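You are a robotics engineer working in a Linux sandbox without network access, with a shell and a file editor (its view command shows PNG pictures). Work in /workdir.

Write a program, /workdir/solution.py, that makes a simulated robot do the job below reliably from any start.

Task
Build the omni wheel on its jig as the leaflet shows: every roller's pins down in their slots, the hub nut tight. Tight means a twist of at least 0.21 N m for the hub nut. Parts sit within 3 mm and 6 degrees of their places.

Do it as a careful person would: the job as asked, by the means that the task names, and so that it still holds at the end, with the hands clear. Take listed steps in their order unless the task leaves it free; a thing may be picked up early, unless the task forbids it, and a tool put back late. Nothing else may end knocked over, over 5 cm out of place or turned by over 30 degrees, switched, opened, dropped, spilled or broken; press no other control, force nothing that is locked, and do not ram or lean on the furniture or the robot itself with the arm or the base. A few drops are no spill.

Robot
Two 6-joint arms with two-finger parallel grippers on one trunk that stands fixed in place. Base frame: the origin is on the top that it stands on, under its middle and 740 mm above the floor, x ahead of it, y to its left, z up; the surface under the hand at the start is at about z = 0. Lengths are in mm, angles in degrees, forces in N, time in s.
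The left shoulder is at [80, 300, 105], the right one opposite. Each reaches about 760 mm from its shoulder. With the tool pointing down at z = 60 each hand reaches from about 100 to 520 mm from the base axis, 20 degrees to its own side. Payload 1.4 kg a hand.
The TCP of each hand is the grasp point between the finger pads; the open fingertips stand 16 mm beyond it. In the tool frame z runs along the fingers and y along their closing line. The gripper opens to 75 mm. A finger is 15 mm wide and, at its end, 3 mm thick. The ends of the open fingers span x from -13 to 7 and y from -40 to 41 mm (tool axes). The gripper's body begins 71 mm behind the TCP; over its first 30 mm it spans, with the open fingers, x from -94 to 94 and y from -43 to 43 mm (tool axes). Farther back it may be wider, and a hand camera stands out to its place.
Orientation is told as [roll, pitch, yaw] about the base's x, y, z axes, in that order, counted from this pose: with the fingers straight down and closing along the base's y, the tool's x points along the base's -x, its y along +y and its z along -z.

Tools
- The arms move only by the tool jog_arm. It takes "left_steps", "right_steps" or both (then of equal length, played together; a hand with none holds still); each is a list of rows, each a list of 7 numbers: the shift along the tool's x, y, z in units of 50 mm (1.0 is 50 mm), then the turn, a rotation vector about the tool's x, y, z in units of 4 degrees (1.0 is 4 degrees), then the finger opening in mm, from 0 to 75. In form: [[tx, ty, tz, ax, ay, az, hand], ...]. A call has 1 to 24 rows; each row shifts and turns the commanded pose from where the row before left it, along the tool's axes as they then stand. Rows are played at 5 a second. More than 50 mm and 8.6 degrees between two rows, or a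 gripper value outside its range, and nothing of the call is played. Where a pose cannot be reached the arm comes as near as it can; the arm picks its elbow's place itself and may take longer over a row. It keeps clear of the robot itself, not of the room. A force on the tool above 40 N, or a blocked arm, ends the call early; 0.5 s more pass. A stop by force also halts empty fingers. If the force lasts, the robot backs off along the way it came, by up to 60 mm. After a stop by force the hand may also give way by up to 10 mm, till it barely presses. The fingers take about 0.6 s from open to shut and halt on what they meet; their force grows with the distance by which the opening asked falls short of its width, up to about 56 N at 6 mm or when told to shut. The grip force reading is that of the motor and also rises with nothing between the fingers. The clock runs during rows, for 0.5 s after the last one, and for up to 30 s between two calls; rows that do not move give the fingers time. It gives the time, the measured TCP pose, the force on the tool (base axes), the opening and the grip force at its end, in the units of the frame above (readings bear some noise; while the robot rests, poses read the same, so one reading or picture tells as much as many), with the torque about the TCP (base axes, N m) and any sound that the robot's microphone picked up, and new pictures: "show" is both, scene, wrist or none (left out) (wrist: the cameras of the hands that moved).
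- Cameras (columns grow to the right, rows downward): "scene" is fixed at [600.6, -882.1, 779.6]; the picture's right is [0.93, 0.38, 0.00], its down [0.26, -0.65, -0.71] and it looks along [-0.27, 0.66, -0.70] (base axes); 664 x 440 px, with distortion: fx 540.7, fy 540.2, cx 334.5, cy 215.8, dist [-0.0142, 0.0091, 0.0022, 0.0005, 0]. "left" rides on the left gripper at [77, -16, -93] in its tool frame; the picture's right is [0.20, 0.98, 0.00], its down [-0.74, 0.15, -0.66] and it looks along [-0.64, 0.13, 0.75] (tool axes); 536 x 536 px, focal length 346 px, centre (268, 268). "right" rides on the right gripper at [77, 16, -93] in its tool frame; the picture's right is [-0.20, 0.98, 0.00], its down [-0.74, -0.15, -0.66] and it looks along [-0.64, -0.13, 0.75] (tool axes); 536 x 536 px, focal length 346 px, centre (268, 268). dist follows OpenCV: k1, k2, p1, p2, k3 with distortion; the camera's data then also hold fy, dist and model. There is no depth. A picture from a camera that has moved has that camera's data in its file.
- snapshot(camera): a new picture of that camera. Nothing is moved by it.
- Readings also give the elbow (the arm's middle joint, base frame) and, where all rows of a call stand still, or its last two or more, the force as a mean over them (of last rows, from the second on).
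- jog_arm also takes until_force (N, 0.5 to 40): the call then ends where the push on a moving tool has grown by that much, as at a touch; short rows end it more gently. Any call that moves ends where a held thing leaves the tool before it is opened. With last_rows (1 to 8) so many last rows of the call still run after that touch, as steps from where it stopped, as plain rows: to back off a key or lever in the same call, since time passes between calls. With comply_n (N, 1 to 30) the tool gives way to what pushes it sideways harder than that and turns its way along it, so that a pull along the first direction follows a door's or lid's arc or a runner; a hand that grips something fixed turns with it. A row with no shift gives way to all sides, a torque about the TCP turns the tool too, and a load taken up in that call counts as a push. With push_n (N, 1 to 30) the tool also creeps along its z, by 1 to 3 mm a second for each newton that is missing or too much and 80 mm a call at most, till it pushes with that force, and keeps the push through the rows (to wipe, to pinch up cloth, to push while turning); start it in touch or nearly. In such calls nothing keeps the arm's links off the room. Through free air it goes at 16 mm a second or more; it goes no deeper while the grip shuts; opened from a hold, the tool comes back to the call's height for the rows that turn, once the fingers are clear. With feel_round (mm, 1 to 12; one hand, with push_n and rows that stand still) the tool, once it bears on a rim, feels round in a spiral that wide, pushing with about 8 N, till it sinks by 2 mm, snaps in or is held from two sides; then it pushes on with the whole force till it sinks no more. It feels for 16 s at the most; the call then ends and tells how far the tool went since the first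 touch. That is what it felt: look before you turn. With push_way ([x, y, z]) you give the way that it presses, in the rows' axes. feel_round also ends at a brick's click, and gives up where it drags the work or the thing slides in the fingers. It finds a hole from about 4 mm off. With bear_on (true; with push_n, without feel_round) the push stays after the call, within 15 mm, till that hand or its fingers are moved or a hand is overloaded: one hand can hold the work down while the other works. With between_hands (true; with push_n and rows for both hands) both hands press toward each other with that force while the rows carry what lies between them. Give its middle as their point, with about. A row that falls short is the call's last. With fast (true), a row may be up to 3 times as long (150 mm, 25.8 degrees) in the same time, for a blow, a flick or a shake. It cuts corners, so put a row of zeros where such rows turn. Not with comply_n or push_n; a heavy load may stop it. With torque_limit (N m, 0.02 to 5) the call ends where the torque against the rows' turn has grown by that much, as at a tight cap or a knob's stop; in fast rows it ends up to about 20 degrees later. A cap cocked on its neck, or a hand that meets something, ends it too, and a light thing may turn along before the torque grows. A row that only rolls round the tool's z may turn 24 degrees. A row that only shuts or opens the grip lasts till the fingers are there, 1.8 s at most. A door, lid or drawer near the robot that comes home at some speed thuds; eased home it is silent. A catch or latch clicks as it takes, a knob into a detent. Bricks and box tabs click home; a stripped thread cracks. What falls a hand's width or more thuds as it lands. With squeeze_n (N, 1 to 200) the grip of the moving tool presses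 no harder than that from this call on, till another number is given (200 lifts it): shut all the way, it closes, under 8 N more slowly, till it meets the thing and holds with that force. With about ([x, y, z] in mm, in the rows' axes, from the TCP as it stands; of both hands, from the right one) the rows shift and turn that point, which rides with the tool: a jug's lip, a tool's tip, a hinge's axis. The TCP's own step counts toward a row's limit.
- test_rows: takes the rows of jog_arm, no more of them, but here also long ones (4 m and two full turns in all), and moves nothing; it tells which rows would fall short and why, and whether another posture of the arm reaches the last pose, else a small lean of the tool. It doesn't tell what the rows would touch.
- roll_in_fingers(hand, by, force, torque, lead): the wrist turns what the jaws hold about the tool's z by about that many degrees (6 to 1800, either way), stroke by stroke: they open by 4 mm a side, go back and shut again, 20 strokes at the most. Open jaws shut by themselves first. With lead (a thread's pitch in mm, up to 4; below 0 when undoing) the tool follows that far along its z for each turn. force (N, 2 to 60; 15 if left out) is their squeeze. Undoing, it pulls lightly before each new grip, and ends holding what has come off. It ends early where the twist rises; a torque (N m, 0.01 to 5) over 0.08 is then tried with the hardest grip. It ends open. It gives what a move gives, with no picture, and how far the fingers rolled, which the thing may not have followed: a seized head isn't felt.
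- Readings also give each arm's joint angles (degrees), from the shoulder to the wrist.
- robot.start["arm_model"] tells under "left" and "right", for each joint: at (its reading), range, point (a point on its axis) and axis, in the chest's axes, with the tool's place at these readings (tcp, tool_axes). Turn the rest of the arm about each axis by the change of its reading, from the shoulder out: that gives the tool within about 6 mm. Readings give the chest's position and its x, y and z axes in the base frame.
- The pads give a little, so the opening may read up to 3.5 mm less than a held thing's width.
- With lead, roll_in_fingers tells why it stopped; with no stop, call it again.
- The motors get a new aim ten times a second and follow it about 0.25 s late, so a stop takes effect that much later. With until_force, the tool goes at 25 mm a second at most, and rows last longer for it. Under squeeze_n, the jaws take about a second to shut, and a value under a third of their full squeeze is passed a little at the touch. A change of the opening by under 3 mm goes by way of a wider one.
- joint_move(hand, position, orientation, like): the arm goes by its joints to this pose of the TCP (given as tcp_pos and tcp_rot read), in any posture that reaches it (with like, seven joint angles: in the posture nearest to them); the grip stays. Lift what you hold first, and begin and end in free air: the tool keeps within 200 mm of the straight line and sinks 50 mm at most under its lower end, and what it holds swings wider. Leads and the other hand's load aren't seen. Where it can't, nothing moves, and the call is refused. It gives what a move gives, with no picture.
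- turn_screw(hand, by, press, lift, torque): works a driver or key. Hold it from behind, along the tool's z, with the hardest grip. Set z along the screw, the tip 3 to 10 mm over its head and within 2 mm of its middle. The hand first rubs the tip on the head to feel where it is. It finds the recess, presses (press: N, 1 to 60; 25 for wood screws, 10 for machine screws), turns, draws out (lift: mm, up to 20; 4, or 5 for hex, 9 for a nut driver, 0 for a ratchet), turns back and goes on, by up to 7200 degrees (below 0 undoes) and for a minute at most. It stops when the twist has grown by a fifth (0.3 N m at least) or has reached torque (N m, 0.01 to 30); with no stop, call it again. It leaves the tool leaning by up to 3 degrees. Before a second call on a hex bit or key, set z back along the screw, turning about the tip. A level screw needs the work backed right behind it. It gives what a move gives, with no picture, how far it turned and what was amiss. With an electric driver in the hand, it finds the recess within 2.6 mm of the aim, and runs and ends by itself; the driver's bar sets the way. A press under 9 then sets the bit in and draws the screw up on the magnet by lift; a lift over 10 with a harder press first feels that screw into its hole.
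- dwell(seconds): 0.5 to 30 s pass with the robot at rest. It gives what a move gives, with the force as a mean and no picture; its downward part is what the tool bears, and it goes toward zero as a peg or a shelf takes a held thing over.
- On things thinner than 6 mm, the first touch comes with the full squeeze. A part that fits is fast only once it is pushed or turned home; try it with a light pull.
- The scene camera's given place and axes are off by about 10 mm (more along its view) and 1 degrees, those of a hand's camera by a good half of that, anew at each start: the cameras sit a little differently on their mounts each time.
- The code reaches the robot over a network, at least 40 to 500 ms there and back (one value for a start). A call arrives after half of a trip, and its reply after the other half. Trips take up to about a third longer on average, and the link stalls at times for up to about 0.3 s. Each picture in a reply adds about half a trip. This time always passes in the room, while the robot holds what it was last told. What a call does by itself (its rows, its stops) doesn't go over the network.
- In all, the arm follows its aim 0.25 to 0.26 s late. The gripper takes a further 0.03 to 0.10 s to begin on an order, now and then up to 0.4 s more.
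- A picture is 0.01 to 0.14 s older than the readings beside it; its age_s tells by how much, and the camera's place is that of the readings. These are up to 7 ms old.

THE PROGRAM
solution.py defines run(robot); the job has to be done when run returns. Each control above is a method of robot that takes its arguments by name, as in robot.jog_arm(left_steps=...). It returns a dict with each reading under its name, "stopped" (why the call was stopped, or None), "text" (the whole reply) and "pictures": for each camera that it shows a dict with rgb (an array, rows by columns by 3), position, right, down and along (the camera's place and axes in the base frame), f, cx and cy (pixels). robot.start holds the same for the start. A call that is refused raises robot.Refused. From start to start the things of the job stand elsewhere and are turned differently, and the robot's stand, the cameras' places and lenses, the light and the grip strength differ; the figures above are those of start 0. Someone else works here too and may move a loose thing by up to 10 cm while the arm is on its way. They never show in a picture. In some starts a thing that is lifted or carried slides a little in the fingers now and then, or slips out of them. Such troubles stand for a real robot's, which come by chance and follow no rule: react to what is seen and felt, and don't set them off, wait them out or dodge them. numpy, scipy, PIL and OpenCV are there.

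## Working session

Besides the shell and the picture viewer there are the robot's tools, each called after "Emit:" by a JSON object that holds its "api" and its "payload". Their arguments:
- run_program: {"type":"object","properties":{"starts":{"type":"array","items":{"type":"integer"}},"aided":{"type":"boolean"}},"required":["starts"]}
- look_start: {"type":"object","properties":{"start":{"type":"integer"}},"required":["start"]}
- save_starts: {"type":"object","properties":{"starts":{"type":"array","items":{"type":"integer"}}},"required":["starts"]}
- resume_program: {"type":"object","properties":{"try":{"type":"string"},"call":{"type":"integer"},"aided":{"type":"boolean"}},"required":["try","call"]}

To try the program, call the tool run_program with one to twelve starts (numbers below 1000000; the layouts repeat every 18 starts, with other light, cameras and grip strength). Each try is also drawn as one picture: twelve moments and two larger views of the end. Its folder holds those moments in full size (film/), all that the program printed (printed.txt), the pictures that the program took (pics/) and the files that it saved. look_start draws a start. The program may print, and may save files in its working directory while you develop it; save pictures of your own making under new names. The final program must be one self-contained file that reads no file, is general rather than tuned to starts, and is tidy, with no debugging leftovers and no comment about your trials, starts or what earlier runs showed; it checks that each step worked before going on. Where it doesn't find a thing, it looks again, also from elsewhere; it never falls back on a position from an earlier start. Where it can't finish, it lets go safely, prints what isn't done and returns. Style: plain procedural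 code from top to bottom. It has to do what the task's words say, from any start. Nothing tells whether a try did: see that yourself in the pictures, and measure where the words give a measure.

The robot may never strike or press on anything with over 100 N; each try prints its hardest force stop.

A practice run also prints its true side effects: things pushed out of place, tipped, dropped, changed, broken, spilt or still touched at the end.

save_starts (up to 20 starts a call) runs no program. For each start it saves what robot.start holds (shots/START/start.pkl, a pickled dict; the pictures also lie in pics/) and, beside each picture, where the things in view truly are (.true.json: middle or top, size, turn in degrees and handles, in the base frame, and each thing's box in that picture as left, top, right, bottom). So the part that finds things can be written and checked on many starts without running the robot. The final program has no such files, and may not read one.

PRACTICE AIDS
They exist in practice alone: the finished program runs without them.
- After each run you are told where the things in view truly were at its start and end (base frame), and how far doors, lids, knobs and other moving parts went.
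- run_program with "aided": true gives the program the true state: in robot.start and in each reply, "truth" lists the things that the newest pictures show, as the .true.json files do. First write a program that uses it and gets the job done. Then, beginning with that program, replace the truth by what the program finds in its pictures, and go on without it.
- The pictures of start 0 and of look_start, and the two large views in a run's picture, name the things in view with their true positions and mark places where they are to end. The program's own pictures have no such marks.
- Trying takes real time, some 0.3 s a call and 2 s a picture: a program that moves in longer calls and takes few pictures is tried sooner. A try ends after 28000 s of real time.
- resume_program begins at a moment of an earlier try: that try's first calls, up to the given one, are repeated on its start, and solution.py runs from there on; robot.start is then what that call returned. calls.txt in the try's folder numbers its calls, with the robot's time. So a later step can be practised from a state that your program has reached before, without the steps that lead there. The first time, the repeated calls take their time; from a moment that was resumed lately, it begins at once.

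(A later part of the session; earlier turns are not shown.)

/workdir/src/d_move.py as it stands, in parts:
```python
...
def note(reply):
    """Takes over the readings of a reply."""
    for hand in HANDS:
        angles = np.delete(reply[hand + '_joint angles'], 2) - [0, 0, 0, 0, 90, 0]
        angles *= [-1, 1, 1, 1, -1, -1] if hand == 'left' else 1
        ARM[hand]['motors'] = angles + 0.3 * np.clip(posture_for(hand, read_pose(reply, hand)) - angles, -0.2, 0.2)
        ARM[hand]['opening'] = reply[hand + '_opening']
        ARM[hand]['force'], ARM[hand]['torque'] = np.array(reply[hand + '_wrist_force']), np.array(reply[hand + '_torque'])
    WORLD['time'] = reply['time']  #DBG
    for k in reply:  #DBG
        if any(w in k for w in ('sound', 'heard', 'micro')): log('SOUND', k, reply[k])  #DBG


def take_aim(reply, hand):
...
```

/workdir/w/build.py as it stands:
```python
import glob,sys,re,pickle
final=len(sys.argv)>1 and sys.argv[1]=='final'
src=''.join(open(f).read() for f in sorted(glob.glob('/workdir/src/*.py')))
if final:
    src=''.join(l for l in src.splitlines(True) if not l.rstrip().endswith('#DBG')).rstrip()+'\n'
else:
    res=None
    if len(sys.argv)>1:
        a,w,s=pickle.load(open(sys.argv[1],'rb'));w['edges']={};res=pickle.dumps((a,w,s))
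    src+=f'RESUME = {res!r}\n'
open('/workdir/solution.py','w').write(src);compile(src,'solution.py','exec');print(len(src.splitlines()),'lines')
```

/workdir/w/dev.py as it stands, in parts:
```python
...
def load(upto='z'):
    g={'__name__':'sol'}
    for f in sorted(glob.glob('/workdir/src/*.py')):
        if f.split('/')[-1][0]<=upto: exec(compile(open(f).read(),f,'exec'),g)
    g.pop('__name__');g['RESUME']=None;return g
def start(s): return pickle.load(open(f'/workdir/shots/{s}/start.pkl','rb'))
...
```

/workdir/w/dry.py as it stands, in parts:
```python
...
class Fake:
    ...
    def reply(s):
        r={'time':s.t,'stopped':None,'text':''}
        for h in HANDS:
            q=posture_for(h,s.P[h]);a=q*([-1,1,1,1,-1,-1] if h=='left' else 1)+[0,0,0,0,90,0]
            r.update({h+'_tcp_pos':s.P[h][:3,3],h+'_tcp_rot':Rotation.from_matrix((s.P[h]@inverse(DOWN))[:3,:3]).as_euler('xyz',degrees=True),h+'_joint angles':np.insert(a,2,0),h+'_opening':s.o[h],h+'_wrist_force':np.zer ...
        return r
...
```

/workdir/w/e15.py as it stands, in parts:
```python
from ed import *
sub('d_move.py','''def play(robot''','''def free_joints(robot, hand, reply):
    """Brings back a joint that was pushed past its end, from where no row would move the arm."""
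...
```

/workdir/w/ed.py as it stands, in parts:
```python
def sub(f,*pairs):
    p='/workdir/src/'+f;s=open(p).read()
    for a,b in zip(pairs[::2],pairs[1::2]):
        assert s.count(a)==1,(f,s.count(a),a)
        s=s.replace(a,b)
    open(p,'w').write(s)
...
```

```bash
cd /workdir; cat src/c_see.py; cat w/ed.py; cat w/st1.py
```

```text
# ---------------------------------------------------------------- pictures

def colour_gain(picture):
    """Gains that give the bench top its usual blue in this camera's pictures."""
    rgb = picture['rgb'].astype(np.float32)
    blue = (rgb[..., 2] - rgb[..., 0]) / (rgb.sum(2) + 30)
    return np.float32([78, 100, 125]) / np.median(rgb[blue > 0.6 * np.percentile(blue, 92)], 0)


def camera_pose(picture):
    pose = shift(*picture['position'])
    pose[:3, :3] = Rotation.from_matrix(np.c_[picture['right'], picture['down'], picture['along']]).as_matrix()
    return pose


def make_view(picture, gain, pose, hand=None):
    """A picture with its camera and with maps of the colours that matter, each from 0 to 1."""
    rgb = cv2.GaussianBlur(picture['rgb'].astype(np.float32) * gain, (0, 0), 0.6)
    red, green, blue = cv2.split(rgb)
    total = red + green + blue + 15
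    bench = np.clip(((blue - red) / total - 0.04) / 0.06, 0, 1)
    orange = np.clip(((red - green) / total - 0.12) / 0.1, 0, 1) * (red - green > 1.25 * (green - blue))
    brass = np.clip(((green - blue) / total - 0.08) / 0.08, 0, 1) * (red - green < 1.25 * (green - blue)) * (red > green)
    shade = total / np.median(total[bench > 0.9]) if (bench > 0.9).mean() > 0.05 else total / 330
    return {'pose': pose, 'hand': hand, 'size': np.array(red.shape[::-1]),
            'focal': np.array([picture['f'], picture.get('fy', picture['f'])]),
            'middle': np.array([picture['cx'], picture['cy']]) - 0.5, 'dist': picture.get('dist', np.zeros(5)),
            'tones': 255 * (rgb / 255) ** 0.7, 'warmth': red - blue, 'bench': bench, 'orange': orange, 'brass': brass,
            'dark': np.clip((0.75 - shade) / 0.2, 0, 1) * (1 - brass),
            'light': np.clip((shade - 0.8) / 0.3, 0, 1) * (1 - bench) * (1 - orange),
            'hidden': np.zeros(red.shape, np.uint8)}


def project(view, points):
    """Pixels of points in the base frame; far outside for those that the camera does not face."""
    local = (points - view['pose'][:3, 3]) @ view['pose'][:3, :3]
    x, y = np.moveaxis(local[..., :2] / np.maximum(local[..., 2:], 1), -1, 0)
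    k1, k2, p1, p2, k3 = view['dist']
    r2 = np.minimum(x * x + y * y, 1.5)
    radial = 1 + r2 * (k1 + r2 * (k2 + r2 * k3))
    bent = np.stack([x * radial + 2 * p1 * x * y + p2 * (r2 + 2 * x * x),
                     y * radial + 2 * p2 * x * y + p1 * (r2 + 2 * y * y)], -1)
    return np.where(local[..., 2:] > 5, np.clip(bent * view['focal'] + view['middle'], -3000, 3000), -3000)


def ray_to(view, pixel, z):
    """The point at this height that a pixel shows."""
    (fx, fy), (cx, cy) = view['focal'], view['middle']
    flat = cv2.undistortPoints(np.array([[pixel]], float), np.array([[fx, 0, cx], [0, fy, cy], [0, 0, 1]]),
                               np.array(view['dist'], float))[0, 0]
    ray, eye = view['pose'][:3, :3] @ [*flat, 1], view['pose'][:3, 3]
    return eye + ray * (z - eye[2]) / min(ray[2], -1e-3)


def sample(image, pixels, outside=0.0):
    pixels = np.atleast_3d(pixels) if pixels.ndim == 3 else pixels[None]
    return cv2.remap(image, np.float32(pixels), None, cv2.INTER_LINEAR, borderValue=outside)


def in_sight(view, points, border=4):
    """Which points lie in the picture and not behind the robot."""
    pixels = project(view, points)
    inside = ((pixels > border) & (pixels < view['size'] - 1 - border)).all(-1)
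    if len(points):
        in_front = carry(inverse(view['tool']), points)[:, 0] > 8.5 if view['hand'] else False
        inside &= in_front | (sample(view['hidden'], pixels)[0] == 0)
    return inside


def behind(eye, points, solids):
    """Which points are inside one of these solids, or hidden from the eye by one."""
    reach = np.linalg.norm(eye - points, axis=1, keepdims=True)
    rays = points[:, None] + unit(eye - points)[:, None] * np.minimum(np.arange(0, 500, 12.0), reach - 30)[..., None]
    return distances(rays, np.zeros(rays.shape[1]), solids)[:, 1:].min(1) < 4


def scene_view(picture):
    """The view of the fixed camera with the robot masked."""
    view = make_view(picture, WORLD['gain'], WORLD['scene_fix'] @ camera_pose(picture))
    balls = [(shift(13, 0, 98) @ turn(1, -18.9) @ [0, 0, z, 1], 22) for z in range(0, 500, 20)]
    balls += [((8, 0, 25), 50), ((10, 0, 70), 35), ((-115, 0, 630), 75)]
    for hand in HANDS:
        balls += list(zip(*arm_spheres(hand, posture_now(hand)))) + [((*BASE[hand], z), 50) for z in (30, 90, 150)]
        balls += [(point, 8) for point in carry(tool_now(hand), finger_points(ARM[hand]['opening']))]
    for centre, radius in balls:
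        centre = np.array(centre[:3], float)
        size = max(radius + 4, 14) * view['focal'][0] / max((centre - view['pose'][:3, 3]) @ view['pose'][:3, 2], 100)
        cv2.circle(view['hidden'], tuple(np.int32(project(view, centre[None])[0]).tolist()), int(size + 1), 1, -1)
    return view


# ---------------------------------------------------------------- fitting outlines

def edge_offsets(image, pixels, normals, span):
    """How far along each normal the nearest strong edge lies, and where there is one.

    In a picture of one channel only edges count at which it falls along the normal.
    """
    steps = np.arange(-span - 1, span + 1.01, 0.5)
    tangents = normals[:, ::-1] * [-1, 1]
    profile = sum(cv2.remap(image, np.float32((pixels + k * tangents)[:, None] + normals[:, None] * steps[:, None]),
                            None, cv2.INTER_CUBIC, borderMode=cv2.BORDER_REPLICATE) for k in (-1, 0, 1)) / 3
    change = profile[:, :-2] - profile[:, 2:]
    slope = np.linalg.norm(change, axis=2) if image.ndim == 3 else np.maximum(change, 0)
    peak = (slope[:, 1:-1] >= slope[:, 2:]) & (slope[:, 1:-1] > slope[:, :-2])
    best = np.argmax(peak * np.sqrt(slope[:, 1:-1]) * np.exp(-(steps[2:-2] / span) ** 2), 1)
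    rows = np.arange(len(pixels))
    a, b, c = (slope[rows, best + k] for k in range(3))
    return steps[2:-2][best] + 0.25 * (a - c) / np.minimum(a - 2 * b + c, -1e-6), peak[rows, best] & (b > 5)


def drawn(view, pose, outline):
    """The outline's points that can be seen: in its own frame, as pixels, and their normals in the picture."""
    points, tangents = outline(pose)
    seen = in_sight(view, carry(pose, points))
    points, tangents = points[seen], tangents[seen]
    pixels = project(view, carry(pose, points))
    onward = project(view, carry(pose, points + 0.2 * tangents)) - pixels
    return points, pixels, unit(onward[:, ::-1] * [1, -1])


def fit(view, image, outline, guess, sigma, spans, start=None):
    """Moves a pose till its outline lies on the picture's edges.

    sigma tells how far it may stray from the guess (mm, degrees). Returns the pose and the
    share of the outline that found its edge.
    """
    pose, share = guess if start is None else start, 0.0
    for span in spans:
        points, pixels, normals = drawn(view, pose, outline)
        if len(points) < 12:
            return pose, 0.0
        offsets, found = edge_offsets(image, pixels, normals, span)
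        targets, scale = pixels + normals * offsets[:, None], max(0.35, span / 5)
        for _ in range(4):
            trials = np.array([pose] + [pose @ from_step(0.05 * e) for e in np.eye(6)])
            misses = ((project(view, carry(trials, points)) - targets) * normals).sum(-1)
            miss, jacobian = misses[0], (misses[1:] - misses[0]) / 0.05
            weight = found / (scale ** 2 + miss ** 2) * min(1, 60 / len(points))
            pull = to_step(inverse(guess) @ pose) / np.square(sigma)
            pose = pose @ from_step(-np.linalg.solve((jacobian * weight) @ jacobian.T + np.diag(1 / np.square(sigma)),
                                                     (jacobian * weight) @ miss + pull))
        share = np.mean(found & (np.abs(miss) < 0.9))
    return pose, share


def slide(view, outline, pose, reach, yaws=(0,)):
    """Shifts a pose across the picture, by up to so many pixels, to where most edges run its way."""
    dx, dy = (cv2.Sobel(view['tones'], -1, *order) / 8 for order in ((1, 0), (0, 1)))
    maps = np.array([cv2.GaussianBlur(np.minimum(np.linalg.norm(dx * np.cos(a) + dy * np.sin(a), axis=2), 10), (0, 0), 1.5)
                     for a in np.arange(6, dtype=np.float32) * np.pi / 6])
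    maps = np.pad(maps - maps.mean(0), ((0, 0), (reach, reach), (reach, reach)))
    eye, best = view['pose'][:3, 3], (-np.inf, pose)
    for yaw, farther in zip(*grid(yaws, (-0.03, 0, 0.03) if reach > 12 else (0,))):
        trial = shift(*farther * (pose[:3, 3] - eye)) @ pose @ turn(2, yaw)
        points, pixels, normals = drawn(view, trial, outline)
        if len(points) < 12:
            continue
        kinds = np.round(np.arctan2(normals[:, 1], normals[:, 0]) / np.pi * 6).astype(int) % 6
        marks = list(zip(kinds, np.round(pixels).astype(int)))[::len(points) // 250 + 1]
        score = sum(maps[k, y:y + 2 * reach + 1, x:x + 2 * reach + 1] for k, (x, y) in marks) / len(marks)
        if score.max() > best[0]:
            offset = np.array(np.unravel_index(score.argmax(), score.shape))[::-1] - reach
            depth = (carry(trial, points).mean(0) - eye) @ view['pose'][:3, 2]
            best = score.max(), shift(*view['pose'][:3, :2] @ (offset * depth / view['focal'])) @ trial
    return best[1]


def shape_edges(kind):
    """Points and tangents along the fixed edges of a shape, and a bitmap of each of its prisms."""
    if kind not in WORLD['edges']:
        lines, bitmaps = [], []
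        for corners, z0, z1, shown in SHAPES[kind]:
            after = np.roll(corners, -1, 0)
            sharp = np.maximum(np.hypot(*corners.T), np.hypot(*after.T)) > (20 if 'u' in shown or len(corners) > 48 else 0)
            for letters, z in (('b', z0), ('th', z1)):
                if set(letters) & set(shown):
                    lines += list(zip(at_height(corners[sharp], z), at_height(after[sharp], z)))
            if 'u' in shown:
                bend = (unit(after - corners) * unit(corners - np.roll(corners, 1, 0))).sum(1) < 0.8
                lines += list(zip(at_height(corners[bend & sharp], z0), at_height(corners[bend & sharp], z1)))
            bitmap = cv2.fillPoly(np.zeros((640, 640), np.uint8), [np.int32(corners * 5 + 320.5)], 1)
            bitmaps.append((cv2.erode(bitmap, np.ones((3, 3), np.uint8)), z0, z1))
        points = [np.linspace(a, b, int(np.linalg.norm(b - a) / 1.8) + 3)[1:-1] for a, b in lines]
        tangents = [np.tile(unit(b - a), (len(p), 1)) for (a, b), p in zip(lines, points)]
        WORLD['edges'][kind] = np.vstack(points), np.vstack(tangents), bitmaps
    return WORLD['edges'][kind]


def unhidden(kind, points, eye):
    """Which points the eye sees past the shape; all in the shape's frame."""
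    seen, rays = np.ones(len(points), bool), eye - points
    for bitmap, z0, z1 in shape_edges(kind)[2]:
        if z1 > z0:
            part = (np.linspace(z0 + 0.15, z1 - 0.15, int(min(z1 - z0, 12)) + 3)[:, None] - points[:, 2]) / rays[:, 2]
            cell = np.clip((points[:, :2] + part[..., None] * rays[:, :2]) * 5 + 320.5, 0, 639).astype(int)
            seen &= ~((part > 0.001) & (bitmap[cell[..., 1], cell[..., 0]] > 0)).any(0)
    return seen


def shape_outline(view, kind, screens=()):
    """Gives for a pose the edges of a plate or the nut that neither it, rollers nor the screens hide."""
    covered = cv2.dilate(view['orange'], np.ones((7, 7), np.uint8))

    def outline(pose):
        eye = (inverse(pose) @ view['pose'])[:3, 3]
        points, tangents, _ = shape_edges(kind)
        for corners, z0, z1, shown in SHAPES[kind]:
            if 's' in shown:
                radius = corners[0, 0]
                angle, side, z = np.arctan2(eye[1], eye[0]), *grid((-1, 1), np.arange(z0 + 1.5, z1 - 1, 1.5))
                angle = angle + side * np.arccos(min(radius / np.hypot(*eye[:2]), 1))
                points = np.vstack([points, np.c_[radius * np.cos(angle), radius * np.sin(angle), z]])
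                tangents = np.vstack([tangents, np.tile([0, 0, 1], (len(z), 1))])
        seen = unhidden(kind, points, eye)
        if kind not in ('nut', 'collar'):
            seen &= sample(covered, project(view, carry(pose, points)))[0] < 0.5
        for other, place in screens:
            seen &= unhidden(other, carry(inverse(place) @ pose, points), (inverse(place) @ view['pose'])[:3, 3])
        return points[seen], tangents[seen]
    return outline


def roller_outline(view, bare=False):
    """Gives for a pose the outline of a roller's barrel; of a bare one also the underside of its near end."""
    def outline(pose):
        eye = (inverse(pose) @ view['pose'])[:3, 3]
        x = np.linspace(1.5 - BARREL_HALF, BARREL_HALF - 1.5, 22)
        slope = -2 * (BARREL - BARREL_END) * x / BARREL_HALF ** 2
        radius, facing = BARREL + slope * x / 2, np.arctan2(eye[2], eye[1])
        width = np.arccos(np.clip((radius + slope * (eye[0] - x)) / np.hypot(*eye[1:]), -1, 1))
        curves = [np.c_[x, radius * np.cos(facing + s * width), radius * np.sin(facing + s * width)] for s in (-1, 1)]
        for end, side in [(-1, 0), (1, 0)] + [(np.sign(eye[0]), np.pi)] * bool(bare and abs(eye[0]) > 2 * BARREL_HALF):
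            arc = facing + side + np.linspace(-1.1, 1.1, 14)
            curves.append(np.c_[np.full(14, end * BARREL_HALF), BARREL_END * np.cos(arc), BARREL_END * np.sin(arc)])
        points, tangents = np.vstack(curves), np.vstack([np.gradient(c, axis=0) for c in curves])
        outward = np.sign((np.cross(tangents, eye - points) * points).sum(1))
        return points, -unit(tangents) * outward[:, None]
    return outline


# ---------------------------------------------------------------- the hand cameras

FINGER_EDGES = np.array([[[7.1, 2.7, 16], [7.2, 7.5, -11.7]], [[7.2, 7.5, -11.7], [7.4, 26.3, -57.3]],
                         [[-5.6, -0.3, 13.9], [-51.2, 2.3, -37.4]]])


def find_eye(view, tool, opening):
    """Where the hand's camera really sits in the tool's frame, from the fingers in its picture."""
    ends = np.vstack([(FINGER_EDGES + [0, opening / 2, 0]) * [1, side, 1] for side in (-1, 1)])
    eye = inverse(tool) @ view['pose']
    points = carry(inverse(eye), np.vstack([np.linspace(a, b, 26)[3:-3] for a, b in ends]))
    tangents = np.repeat(unit(ends[:, 1] - ends[:, 0]), 20, 0) @ eye[:3, :3]
    dx, dy = (cv2.Sobel(view['tones'], -1, *order) / 8 for order in ((1, 0), (0, 1)))
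    strength = cv2.GaussianBlur(np.minimum(np.sqrt((dx ** 2 + dy ** 2).sum(2)), 14), (0, 0), 2)
    steps, fits = np.arange(-16, 16.1, 1), []
    for depth in np.arange(-24, 25, 3):
        trials = view['pose'] @ shift(*grid(steps, steps), depth)
        start = trials[sample(strength, project(view, carry(trials, points))).mean(1).argmax()]
        fits.append(fit(view, view['tones'], lambda _: (points, tangents), view['pose'], [6, 6, 6, 0.4, 0.4, 0.4], (6, 4, 2, 2), start))
    pose, share = max(fits, key=lambda f: f[1])
    return eye @ inverse(pose) @ view['pose'], share


def hand_view(picture, hand):
    """The view of a hand's camera, placed by the arm's posture, with its gripper masked."""
    arm, tool = ARM[hand], tool_now(hand)
    view = make_view(picture, arm['gain'], tool @ arm['eye'], hand)
    view['tool'] = tool
    tip = [[7.3, -0.5, 17], [7.3, 3, 17], [-6, -0.5, 15], [-6, 3, 15]]
    knee = [[7.3, -0.5, -12], [7.3, 7.8, -12], [-29, -0.5, -12], [-29, 7.8, -12]]
    root = [[7.3, -0.5, -62], [7.3, 29, -62], [-72, 2, -62], [-72, 29, -62]]
    hulls = [(np.array(part) + [0, arm['opening'] / 2, 0]) * [1, side, 1] for part in (tip + knee, knee + root) for side in (-1, 1)]
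    hulls.append(np.stack(grid((-96, 12), (-60, 60), (-63, -90)), 1))
    for hull in hulls:
        cv2.fillConvexPoly(view['hidden'], cv2.convexHull(np.int32(project(view, carry(tool, hull)))), 1)
    view['hidden'] = cv2.dilate(view['hidden'], np.ones((5, 5), np.uint8))
    return view


# ---------------------------------------------------------------- searching the bench

def match(view, centre, reach, step, marks, yaws):
    """Best places for a pattern of marks (map, height, points, weight) near a centre: (score, pose)."""
    pad = int(max(np.hypot(*mark[2].T).max() for mark in marks) / step) + 2
    count = int(reach / step)
    x, y = np.meshgrid(*(c + np.arange(-count - pad, count + pad + 1) * step for c in centre[:2]))
    score = np.zeros((len(yaws), 2 * count + 1, 2 * count + 1), np.float32)
    for name, z, points, weight in marks:
        signed = (2 * view[name] - 1) * (view['hidden'] == 0)
        top = sample(np.float32(signed), project(view, np.dstack([x, y, np.full(x.shape, z)])))
        for k, yaw in enumerate(yaws):
            cells = np.round(points @ turn(2, yaw)[:2, :2].T / step).astype(int) + pad
            kernel = np.zeros((2 * pad + 1, 2 * pad + 1), np.float32)
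            np.add.at(kernel, (cells[:, 1], cells[:, 0]), weight / len(points))
            score[k] += cv2.matchTemplate(top, kernel, cv2.TM_CCORR)
    best, found = score.max(0) / sum(abs(mark[3]) for mark in marks), []
    for _ in range(5):
        row, column = np.unravel_index(best.argmax(), best.shape)
        place = shift(x[row + pad, column + pad], y[row + pad, column + pad], 0)
        found.append((best.max(), place @ turn(2, yaws[score[:, row, column].argmax()])))
        cv2.circle(best, (int(column), int(row)), int(50 / step), -1, -1)
    return found


def star_points():
    """Points on a plate's spokes, and points between them."""
    points = np.stack(grid(np.arange(-66, 67, 2), np.arange(-66, 67, 2)), 1)
    depth = np.array([cv2.pointPolygonTest(np.float32(star(False)), (x, y), True) for x, y in points])
    return points[depth > 1], points[(depth < -4) & (np.hypot(*points.T) < 62)]


def plate_marks(kind):
    spokes, between = star_points()
    if kind == 'hub':
        return [('dark', 52, spokes, 1), ('dark', 50, between, -0.7), ('bench', 8, ring(45, 40), -0.7),
                ('bench', 0, ring(88, 40), 0.3)]
    if kind == 'cover':
        return [('dark', 6, spokes, 1), ('bench', 4, between, 1)]
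    return [('light', 20, spokes, 1), ('light', 8, spokes @ turn(2, 36)[:2, :2], 0.5), ('bench', 10, ring(76, 40), 1)]


def find_on_top(view, kind, centre, z, reach):
    """Likely poses of the hub or a plate that lies at this height, over other parts."""
    colour, top = ('light', z + 20) if kind == 'middle' else ('dark', z + (52 if kind == 'hub' else 6))
    spokes, between = star_points()
    found = match(view, centre, reach, 2.0, [(colour, top, spokes, 1), (colour, top, between, -0.6)], np.arange(0, 72, 4))
    return [shift(0, 0, z) @ pose for score, pose in found[:2] if score > 0.25]


def on_bench(view, poses, z, solids):
    """Which of these places are in reach and in plain sight, in front of these solids."""
    points = at_height(np.array([pose[:2, 3] for pose in poses]), z)
    near = np.min([np.linalg.norm(points[:, :2] - BASE[hand], axis=1) for hand in HANDS], 0) < 860
    return near & in_sight(view, points) & ~behind(view['pose'][:3, 3], points, solids)


def find_plates(view, kind, centre, reach):
    """Likely places of the hub or a plate, the best first."""
    step = 2.0 if view['hand'] else 3.0
    found = match(view, centre, reach, step, plate_marks(kind), np.arange(0, 72, 6))
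    free = on_bench(view, [pose for _, pose in found], 50 if kind == 'hub' else 12, room_solids())
    return [(score, pose) for (score, pose), ok in zip(found, free) if ok and score > (0.35 if view['hand'] else 0.55)]


def patches(view, kind, z):
    """Places at this height of the patches that have the colour and about the size of a roller or the nut."""
    colour, area, most = (view['orange'], 700, 6) if kind == 'roller' else (view['brass'], 800, 2)
    mask = np.uint8(colour * view.get('unexplained', 1) > 0.5)
    mask = cv2.morphologyEx(mask, cv2.MORPH_CLOSE, np.ones((3, 3) if view['hand'] else (1, 1), np.uint8))
    _, _, stats, centres = cv2.connectedComponentsWithStats(mask, connectivity=4)
    found = []
    for pixels, centre in zip(stats[1:, cv2.CC_STAT_AREA], centres[1:]):
        point = ray_to(view, centre, z)
        depth = (point - view['pose'][:3, 3]) @ view['pose'][:3, 2]
        if pixels > 10 and 0.22 < pixels * (depth / view['focal'][0]) ** 2 / area < most:
            found.append(shift(*point))
    return found


def find_blobs(view, kind):
    """Places on the bench where a roller or the nut may lie."""
    z = IN_HOLDER if kind == 'roller' else 10
    found = [place for place in patches(view, kind, z)
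             if sample(view['bench'], project(view, at_height(ring(55, 24) + place[:2, 3], 0)), 0.5).mean() > 0.15]
    return [place for place, ok in zip(found, on_bench(view, found, z, leaflet_solids())) if ok] if found else []


def find_leaflet(view):
    """Pose of the leaflet, from its print and the blue bench top about it: the middle of its front edge, y pointing to the wall."""
    blur = (2 * int(view['focal'][0] / 110) + 1,) * 2
    view['print'] = np.clip(cv2.blur(view['orange'], blur) * 5, 0, 1)
    view['ink'] = np.clip(cv2.blur(1 - np.maximum(view['light'], view['bench']), blur) * 2, 0, 1)
    view['paper'] = cv2.dilate(view['light'], np.ones((3, 3), np.uint8))
    row, gutters = np.linspace(-195, 195, 27), [-198, -100, 0, 198]
    marks = [('bench', -25, row, 2), ('bench', -8, row, 2), ('bench', 8, row, -2), ('bench', 15, [-228, 228], 1),
             ('paper', 8, row, 1), ('paper', 115, row, 1), ('paper', 250, row[13:], 0.5),
             ('paper', 60, gutters, 0.7), ('paper', 175, gutters, 0.7), ('ink', 165, [-148, -50], 0.7),
             ('ink', 58, [-148, 48, 146], 1), ('print', 58, [48, 125, 170], 1.5), ('print', 170, [-50, 146], 1),
             ('print', 170, [-148, 48], -0.5), ('paper', 150, [-232, 232], -0.7), ('paper', 295, row, -0.5)]
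    marks = [(name, max(z, 0), np.c_[x, np.full(len(x), 0.51 * z if z > 0 else z)], weight) for name, z, x, weight in marks]
    x, y = grid(np.arange(-900, 901, 18), np.arange(-790, 430, 18))
    top = (np.abs(x) < 600) & (y > -540) & (y < np.where(np.abs(x) > 260, 150, -30))
    beyond = (np.abs(x) > 800) | (y < -680) | (y > np.where(np.abs(x) > 180, 300, 20))
    bench = [('bench', 0, np.c_[x, y][top], 30), ('bench', 0, np.c_[x, y][beyond], -30)]
    _, rough = match(view, (350, 0), 650, 9.0, marks + bench, np.arange(0, 360, 4))[0]
    return match(view, rough[:2, 3], 40, 3.0, marks, heading(rough) + np.arange(-8, 9))[0][1]
def sub(f,*pairs):
    p='/workdir/src/'+f;s=open(p).read()
    for a,b in zip(pairs[::2],pairs[1::2]):
        assert s.count(a)==1,(f,s.count(a),a)
        s=s.replace(a,b)
    open(p,'w').write(s)
def func(f,name,text):
    import re
    p='/workdir/src/'+f;s=open(p).read();a=s.index('def '+name+'(');m=re.search(r'\n\n\n(?=\S)',s[a:]);b=a+m.end() if m else len(s)
    open(p,'w').write(s[:a]+(text.strip('\n')+('\n\n\n' if m else '\n') if text else '')+s[b:])
import sys,re,glob,numpy as np
np.set_printoptions(suppress=True,precision=1,linewidth=200)
num=lambda s:np.array([float(x) for x in re.findall(r'-?\d+\.\d+|inf',s)])
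for f in sorted(glob.glob(f'/workdir/runs/{sys.argv[1]}_start*/log.txt'),key=lambda f:int(re.findall(r'start(\d+)',f)[0])):
    o=[];plan=None;ev=[];n=0;kind=''
    for l in open(f):
        w=l.split()
        if len(w)<4 or not w[1].startswith('c'): continue
        if w[3]=='PLAN': plan=num(l[l.index('['):]);kind=w[4]
        if w[3]=='take' and ' at ' in l and plan is not None:
            d=np.linalg.norm(num(l.split(' at ')[1])[:2]-plan[:2]);plan=None
            if d>8: ev.append(f'{w[2]}moved{d:.0f}')
        if w[3]=='held':
            h=num(l[l.index('['):]);last=None
            if abs(h[2])>3 or abs(h[0])>2.5 or abs(h[4])>6: ev.append(f'{w[2]}held{h[[0,2,4]]}')
            if n: o.append(n)
            n=0
        if w[3]=='miss':
            n+=1;h=num(l.split('held')[1])[:3]
            if last is not None and np.abs(h-last).max()>2: ev.append(f'{w[2]}slid{h-last}')
            last=h
        for k in ('PUT ASIDE','not held','not where','RELAY','no way','pulled','TROUBLE','blocked','force on','left the','out of reach','NOPLAN','crack'):
            if k in l: ev.append(f'{w[2]}:{k}')
        if 'STRAYS' in l and 'array' in l: ev.append(f'{w[2]}:STRAY')
    print(re.findall(r'start(\d+)',f)[0],'looks',o+[n],*ev)
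```

```bash
cd /workdir; grep -rh -i "hardest" runs/024_start9[35]/*.txt | sort | uniq -c | sort -rn | head; ls runs/024_start93 | head -20; python3 - <<'E'
import pickle
s=pickle.load(open('shots/0/start.pkl','rb'))
print([k for k in s])
print(s['text'][:3000] if 'text' in s else '')
E
```

```text
calls.txt
cp16.pkl
cp229.pkl
dbg.pkl
film
film.png
log.txt
pics
printed.txt
solution.py
v001.png
v002.png
v003.png
v004.png
v005.png
v006.png
v007.png
v008.png
v009.png
['stopped', 'text', 'time', 'left_tcp_pos', 'left_tcp_rot', 'left_wrist_force', 'left_torque', 'left_opening', 'left_finger_force', 'left_joint angles', 'left_elbow', 'right_tcp_pos', 'right_tcp_rot', 'right_wrist_force', 'right_torque', 'right_opening', 'right_finger_force', 'right_joint angles', 'right_elbow', 'chest position', 'chest axes', 'pictures', 'arm_model']
time: 0.0
left_tcp_pos: [304.3, 295.7, 128.2]
left_tcp_rot: [-0.5, 0.4, 0.0]
left_wrist_force: [-0.3, -0.1, 0.3]
left_torque: [0.01, -0.06, -0.02]
left_opening: 74.8
left_finger_force: 0.0
left_joint angles: [0.6, 3.8, 0.0, 100.0, 76.6, 89.5, 0.5]
left_elbow: [98.4, 299.1, 369.8]
right_tcp_pos: [396.5, -295.3, 124.4]
right_tcp_rot: [0.4, 1.1, 0.0]
right_wrist_force: [-0.3, 0.4, -0.6]
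right_torque: [0.0, -0.01, -0.01]
right_opening: 74.8
right_finger_force: 0.0
right_joint angles: [0.5, 25.5, 0.0, 73.6, 82.0, 89.6, 0.6]
right_elbow: [190.4, -299.4, 343.8]
chest position: [0.0, -0.2, 105.1]
chest axes: [[1.0, 0.0, 0.0], [0.0, 1.0, 0.0], [0.0, 0.0, 1.0]]
```

```bash
cd /workdir; grep -rl -i "hardest press" runs | head; grep -rh -i "hardest press" runs | cut -c1-300 | sort | uniq -c | sort -rn | head -5; cat runs/024_start93/printed.txt | head -30
```

```text
runs/033_start93/printed.txt
      2 hardest press of base, trunk or arm so far: 48 N
Not finished: no loose roller was found. Still to mount: 10 rollers and both plates; the nut is not tight.
```

```bash
cd /workdir/w; python3 - <<'E'
from ed import *
sub('d_move.py',"""        if any(w in k for w in ('sound', 'heard', 'micro')): log('SOUND', k, reply[k])  #DBG
""","""        if any(w in k for w in ('sound', 'heard', 'micro')): log('SOUND', k, reply[k])  #DBG
        if 'hardest' in k and _ST.get(k) != str(reply[k]): _ST[k] = str(reply[k]); log('PRESS', k, reply[k])  #DBG
""")
E
sed -i "s/'NOPLAN','crack')/'NOPLAN','crack','PRESS','FREE')/" st1.py
cd ..; cp -r src w/src_bak_1450; python3 w/build.py
```

```text
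2227 lines
```

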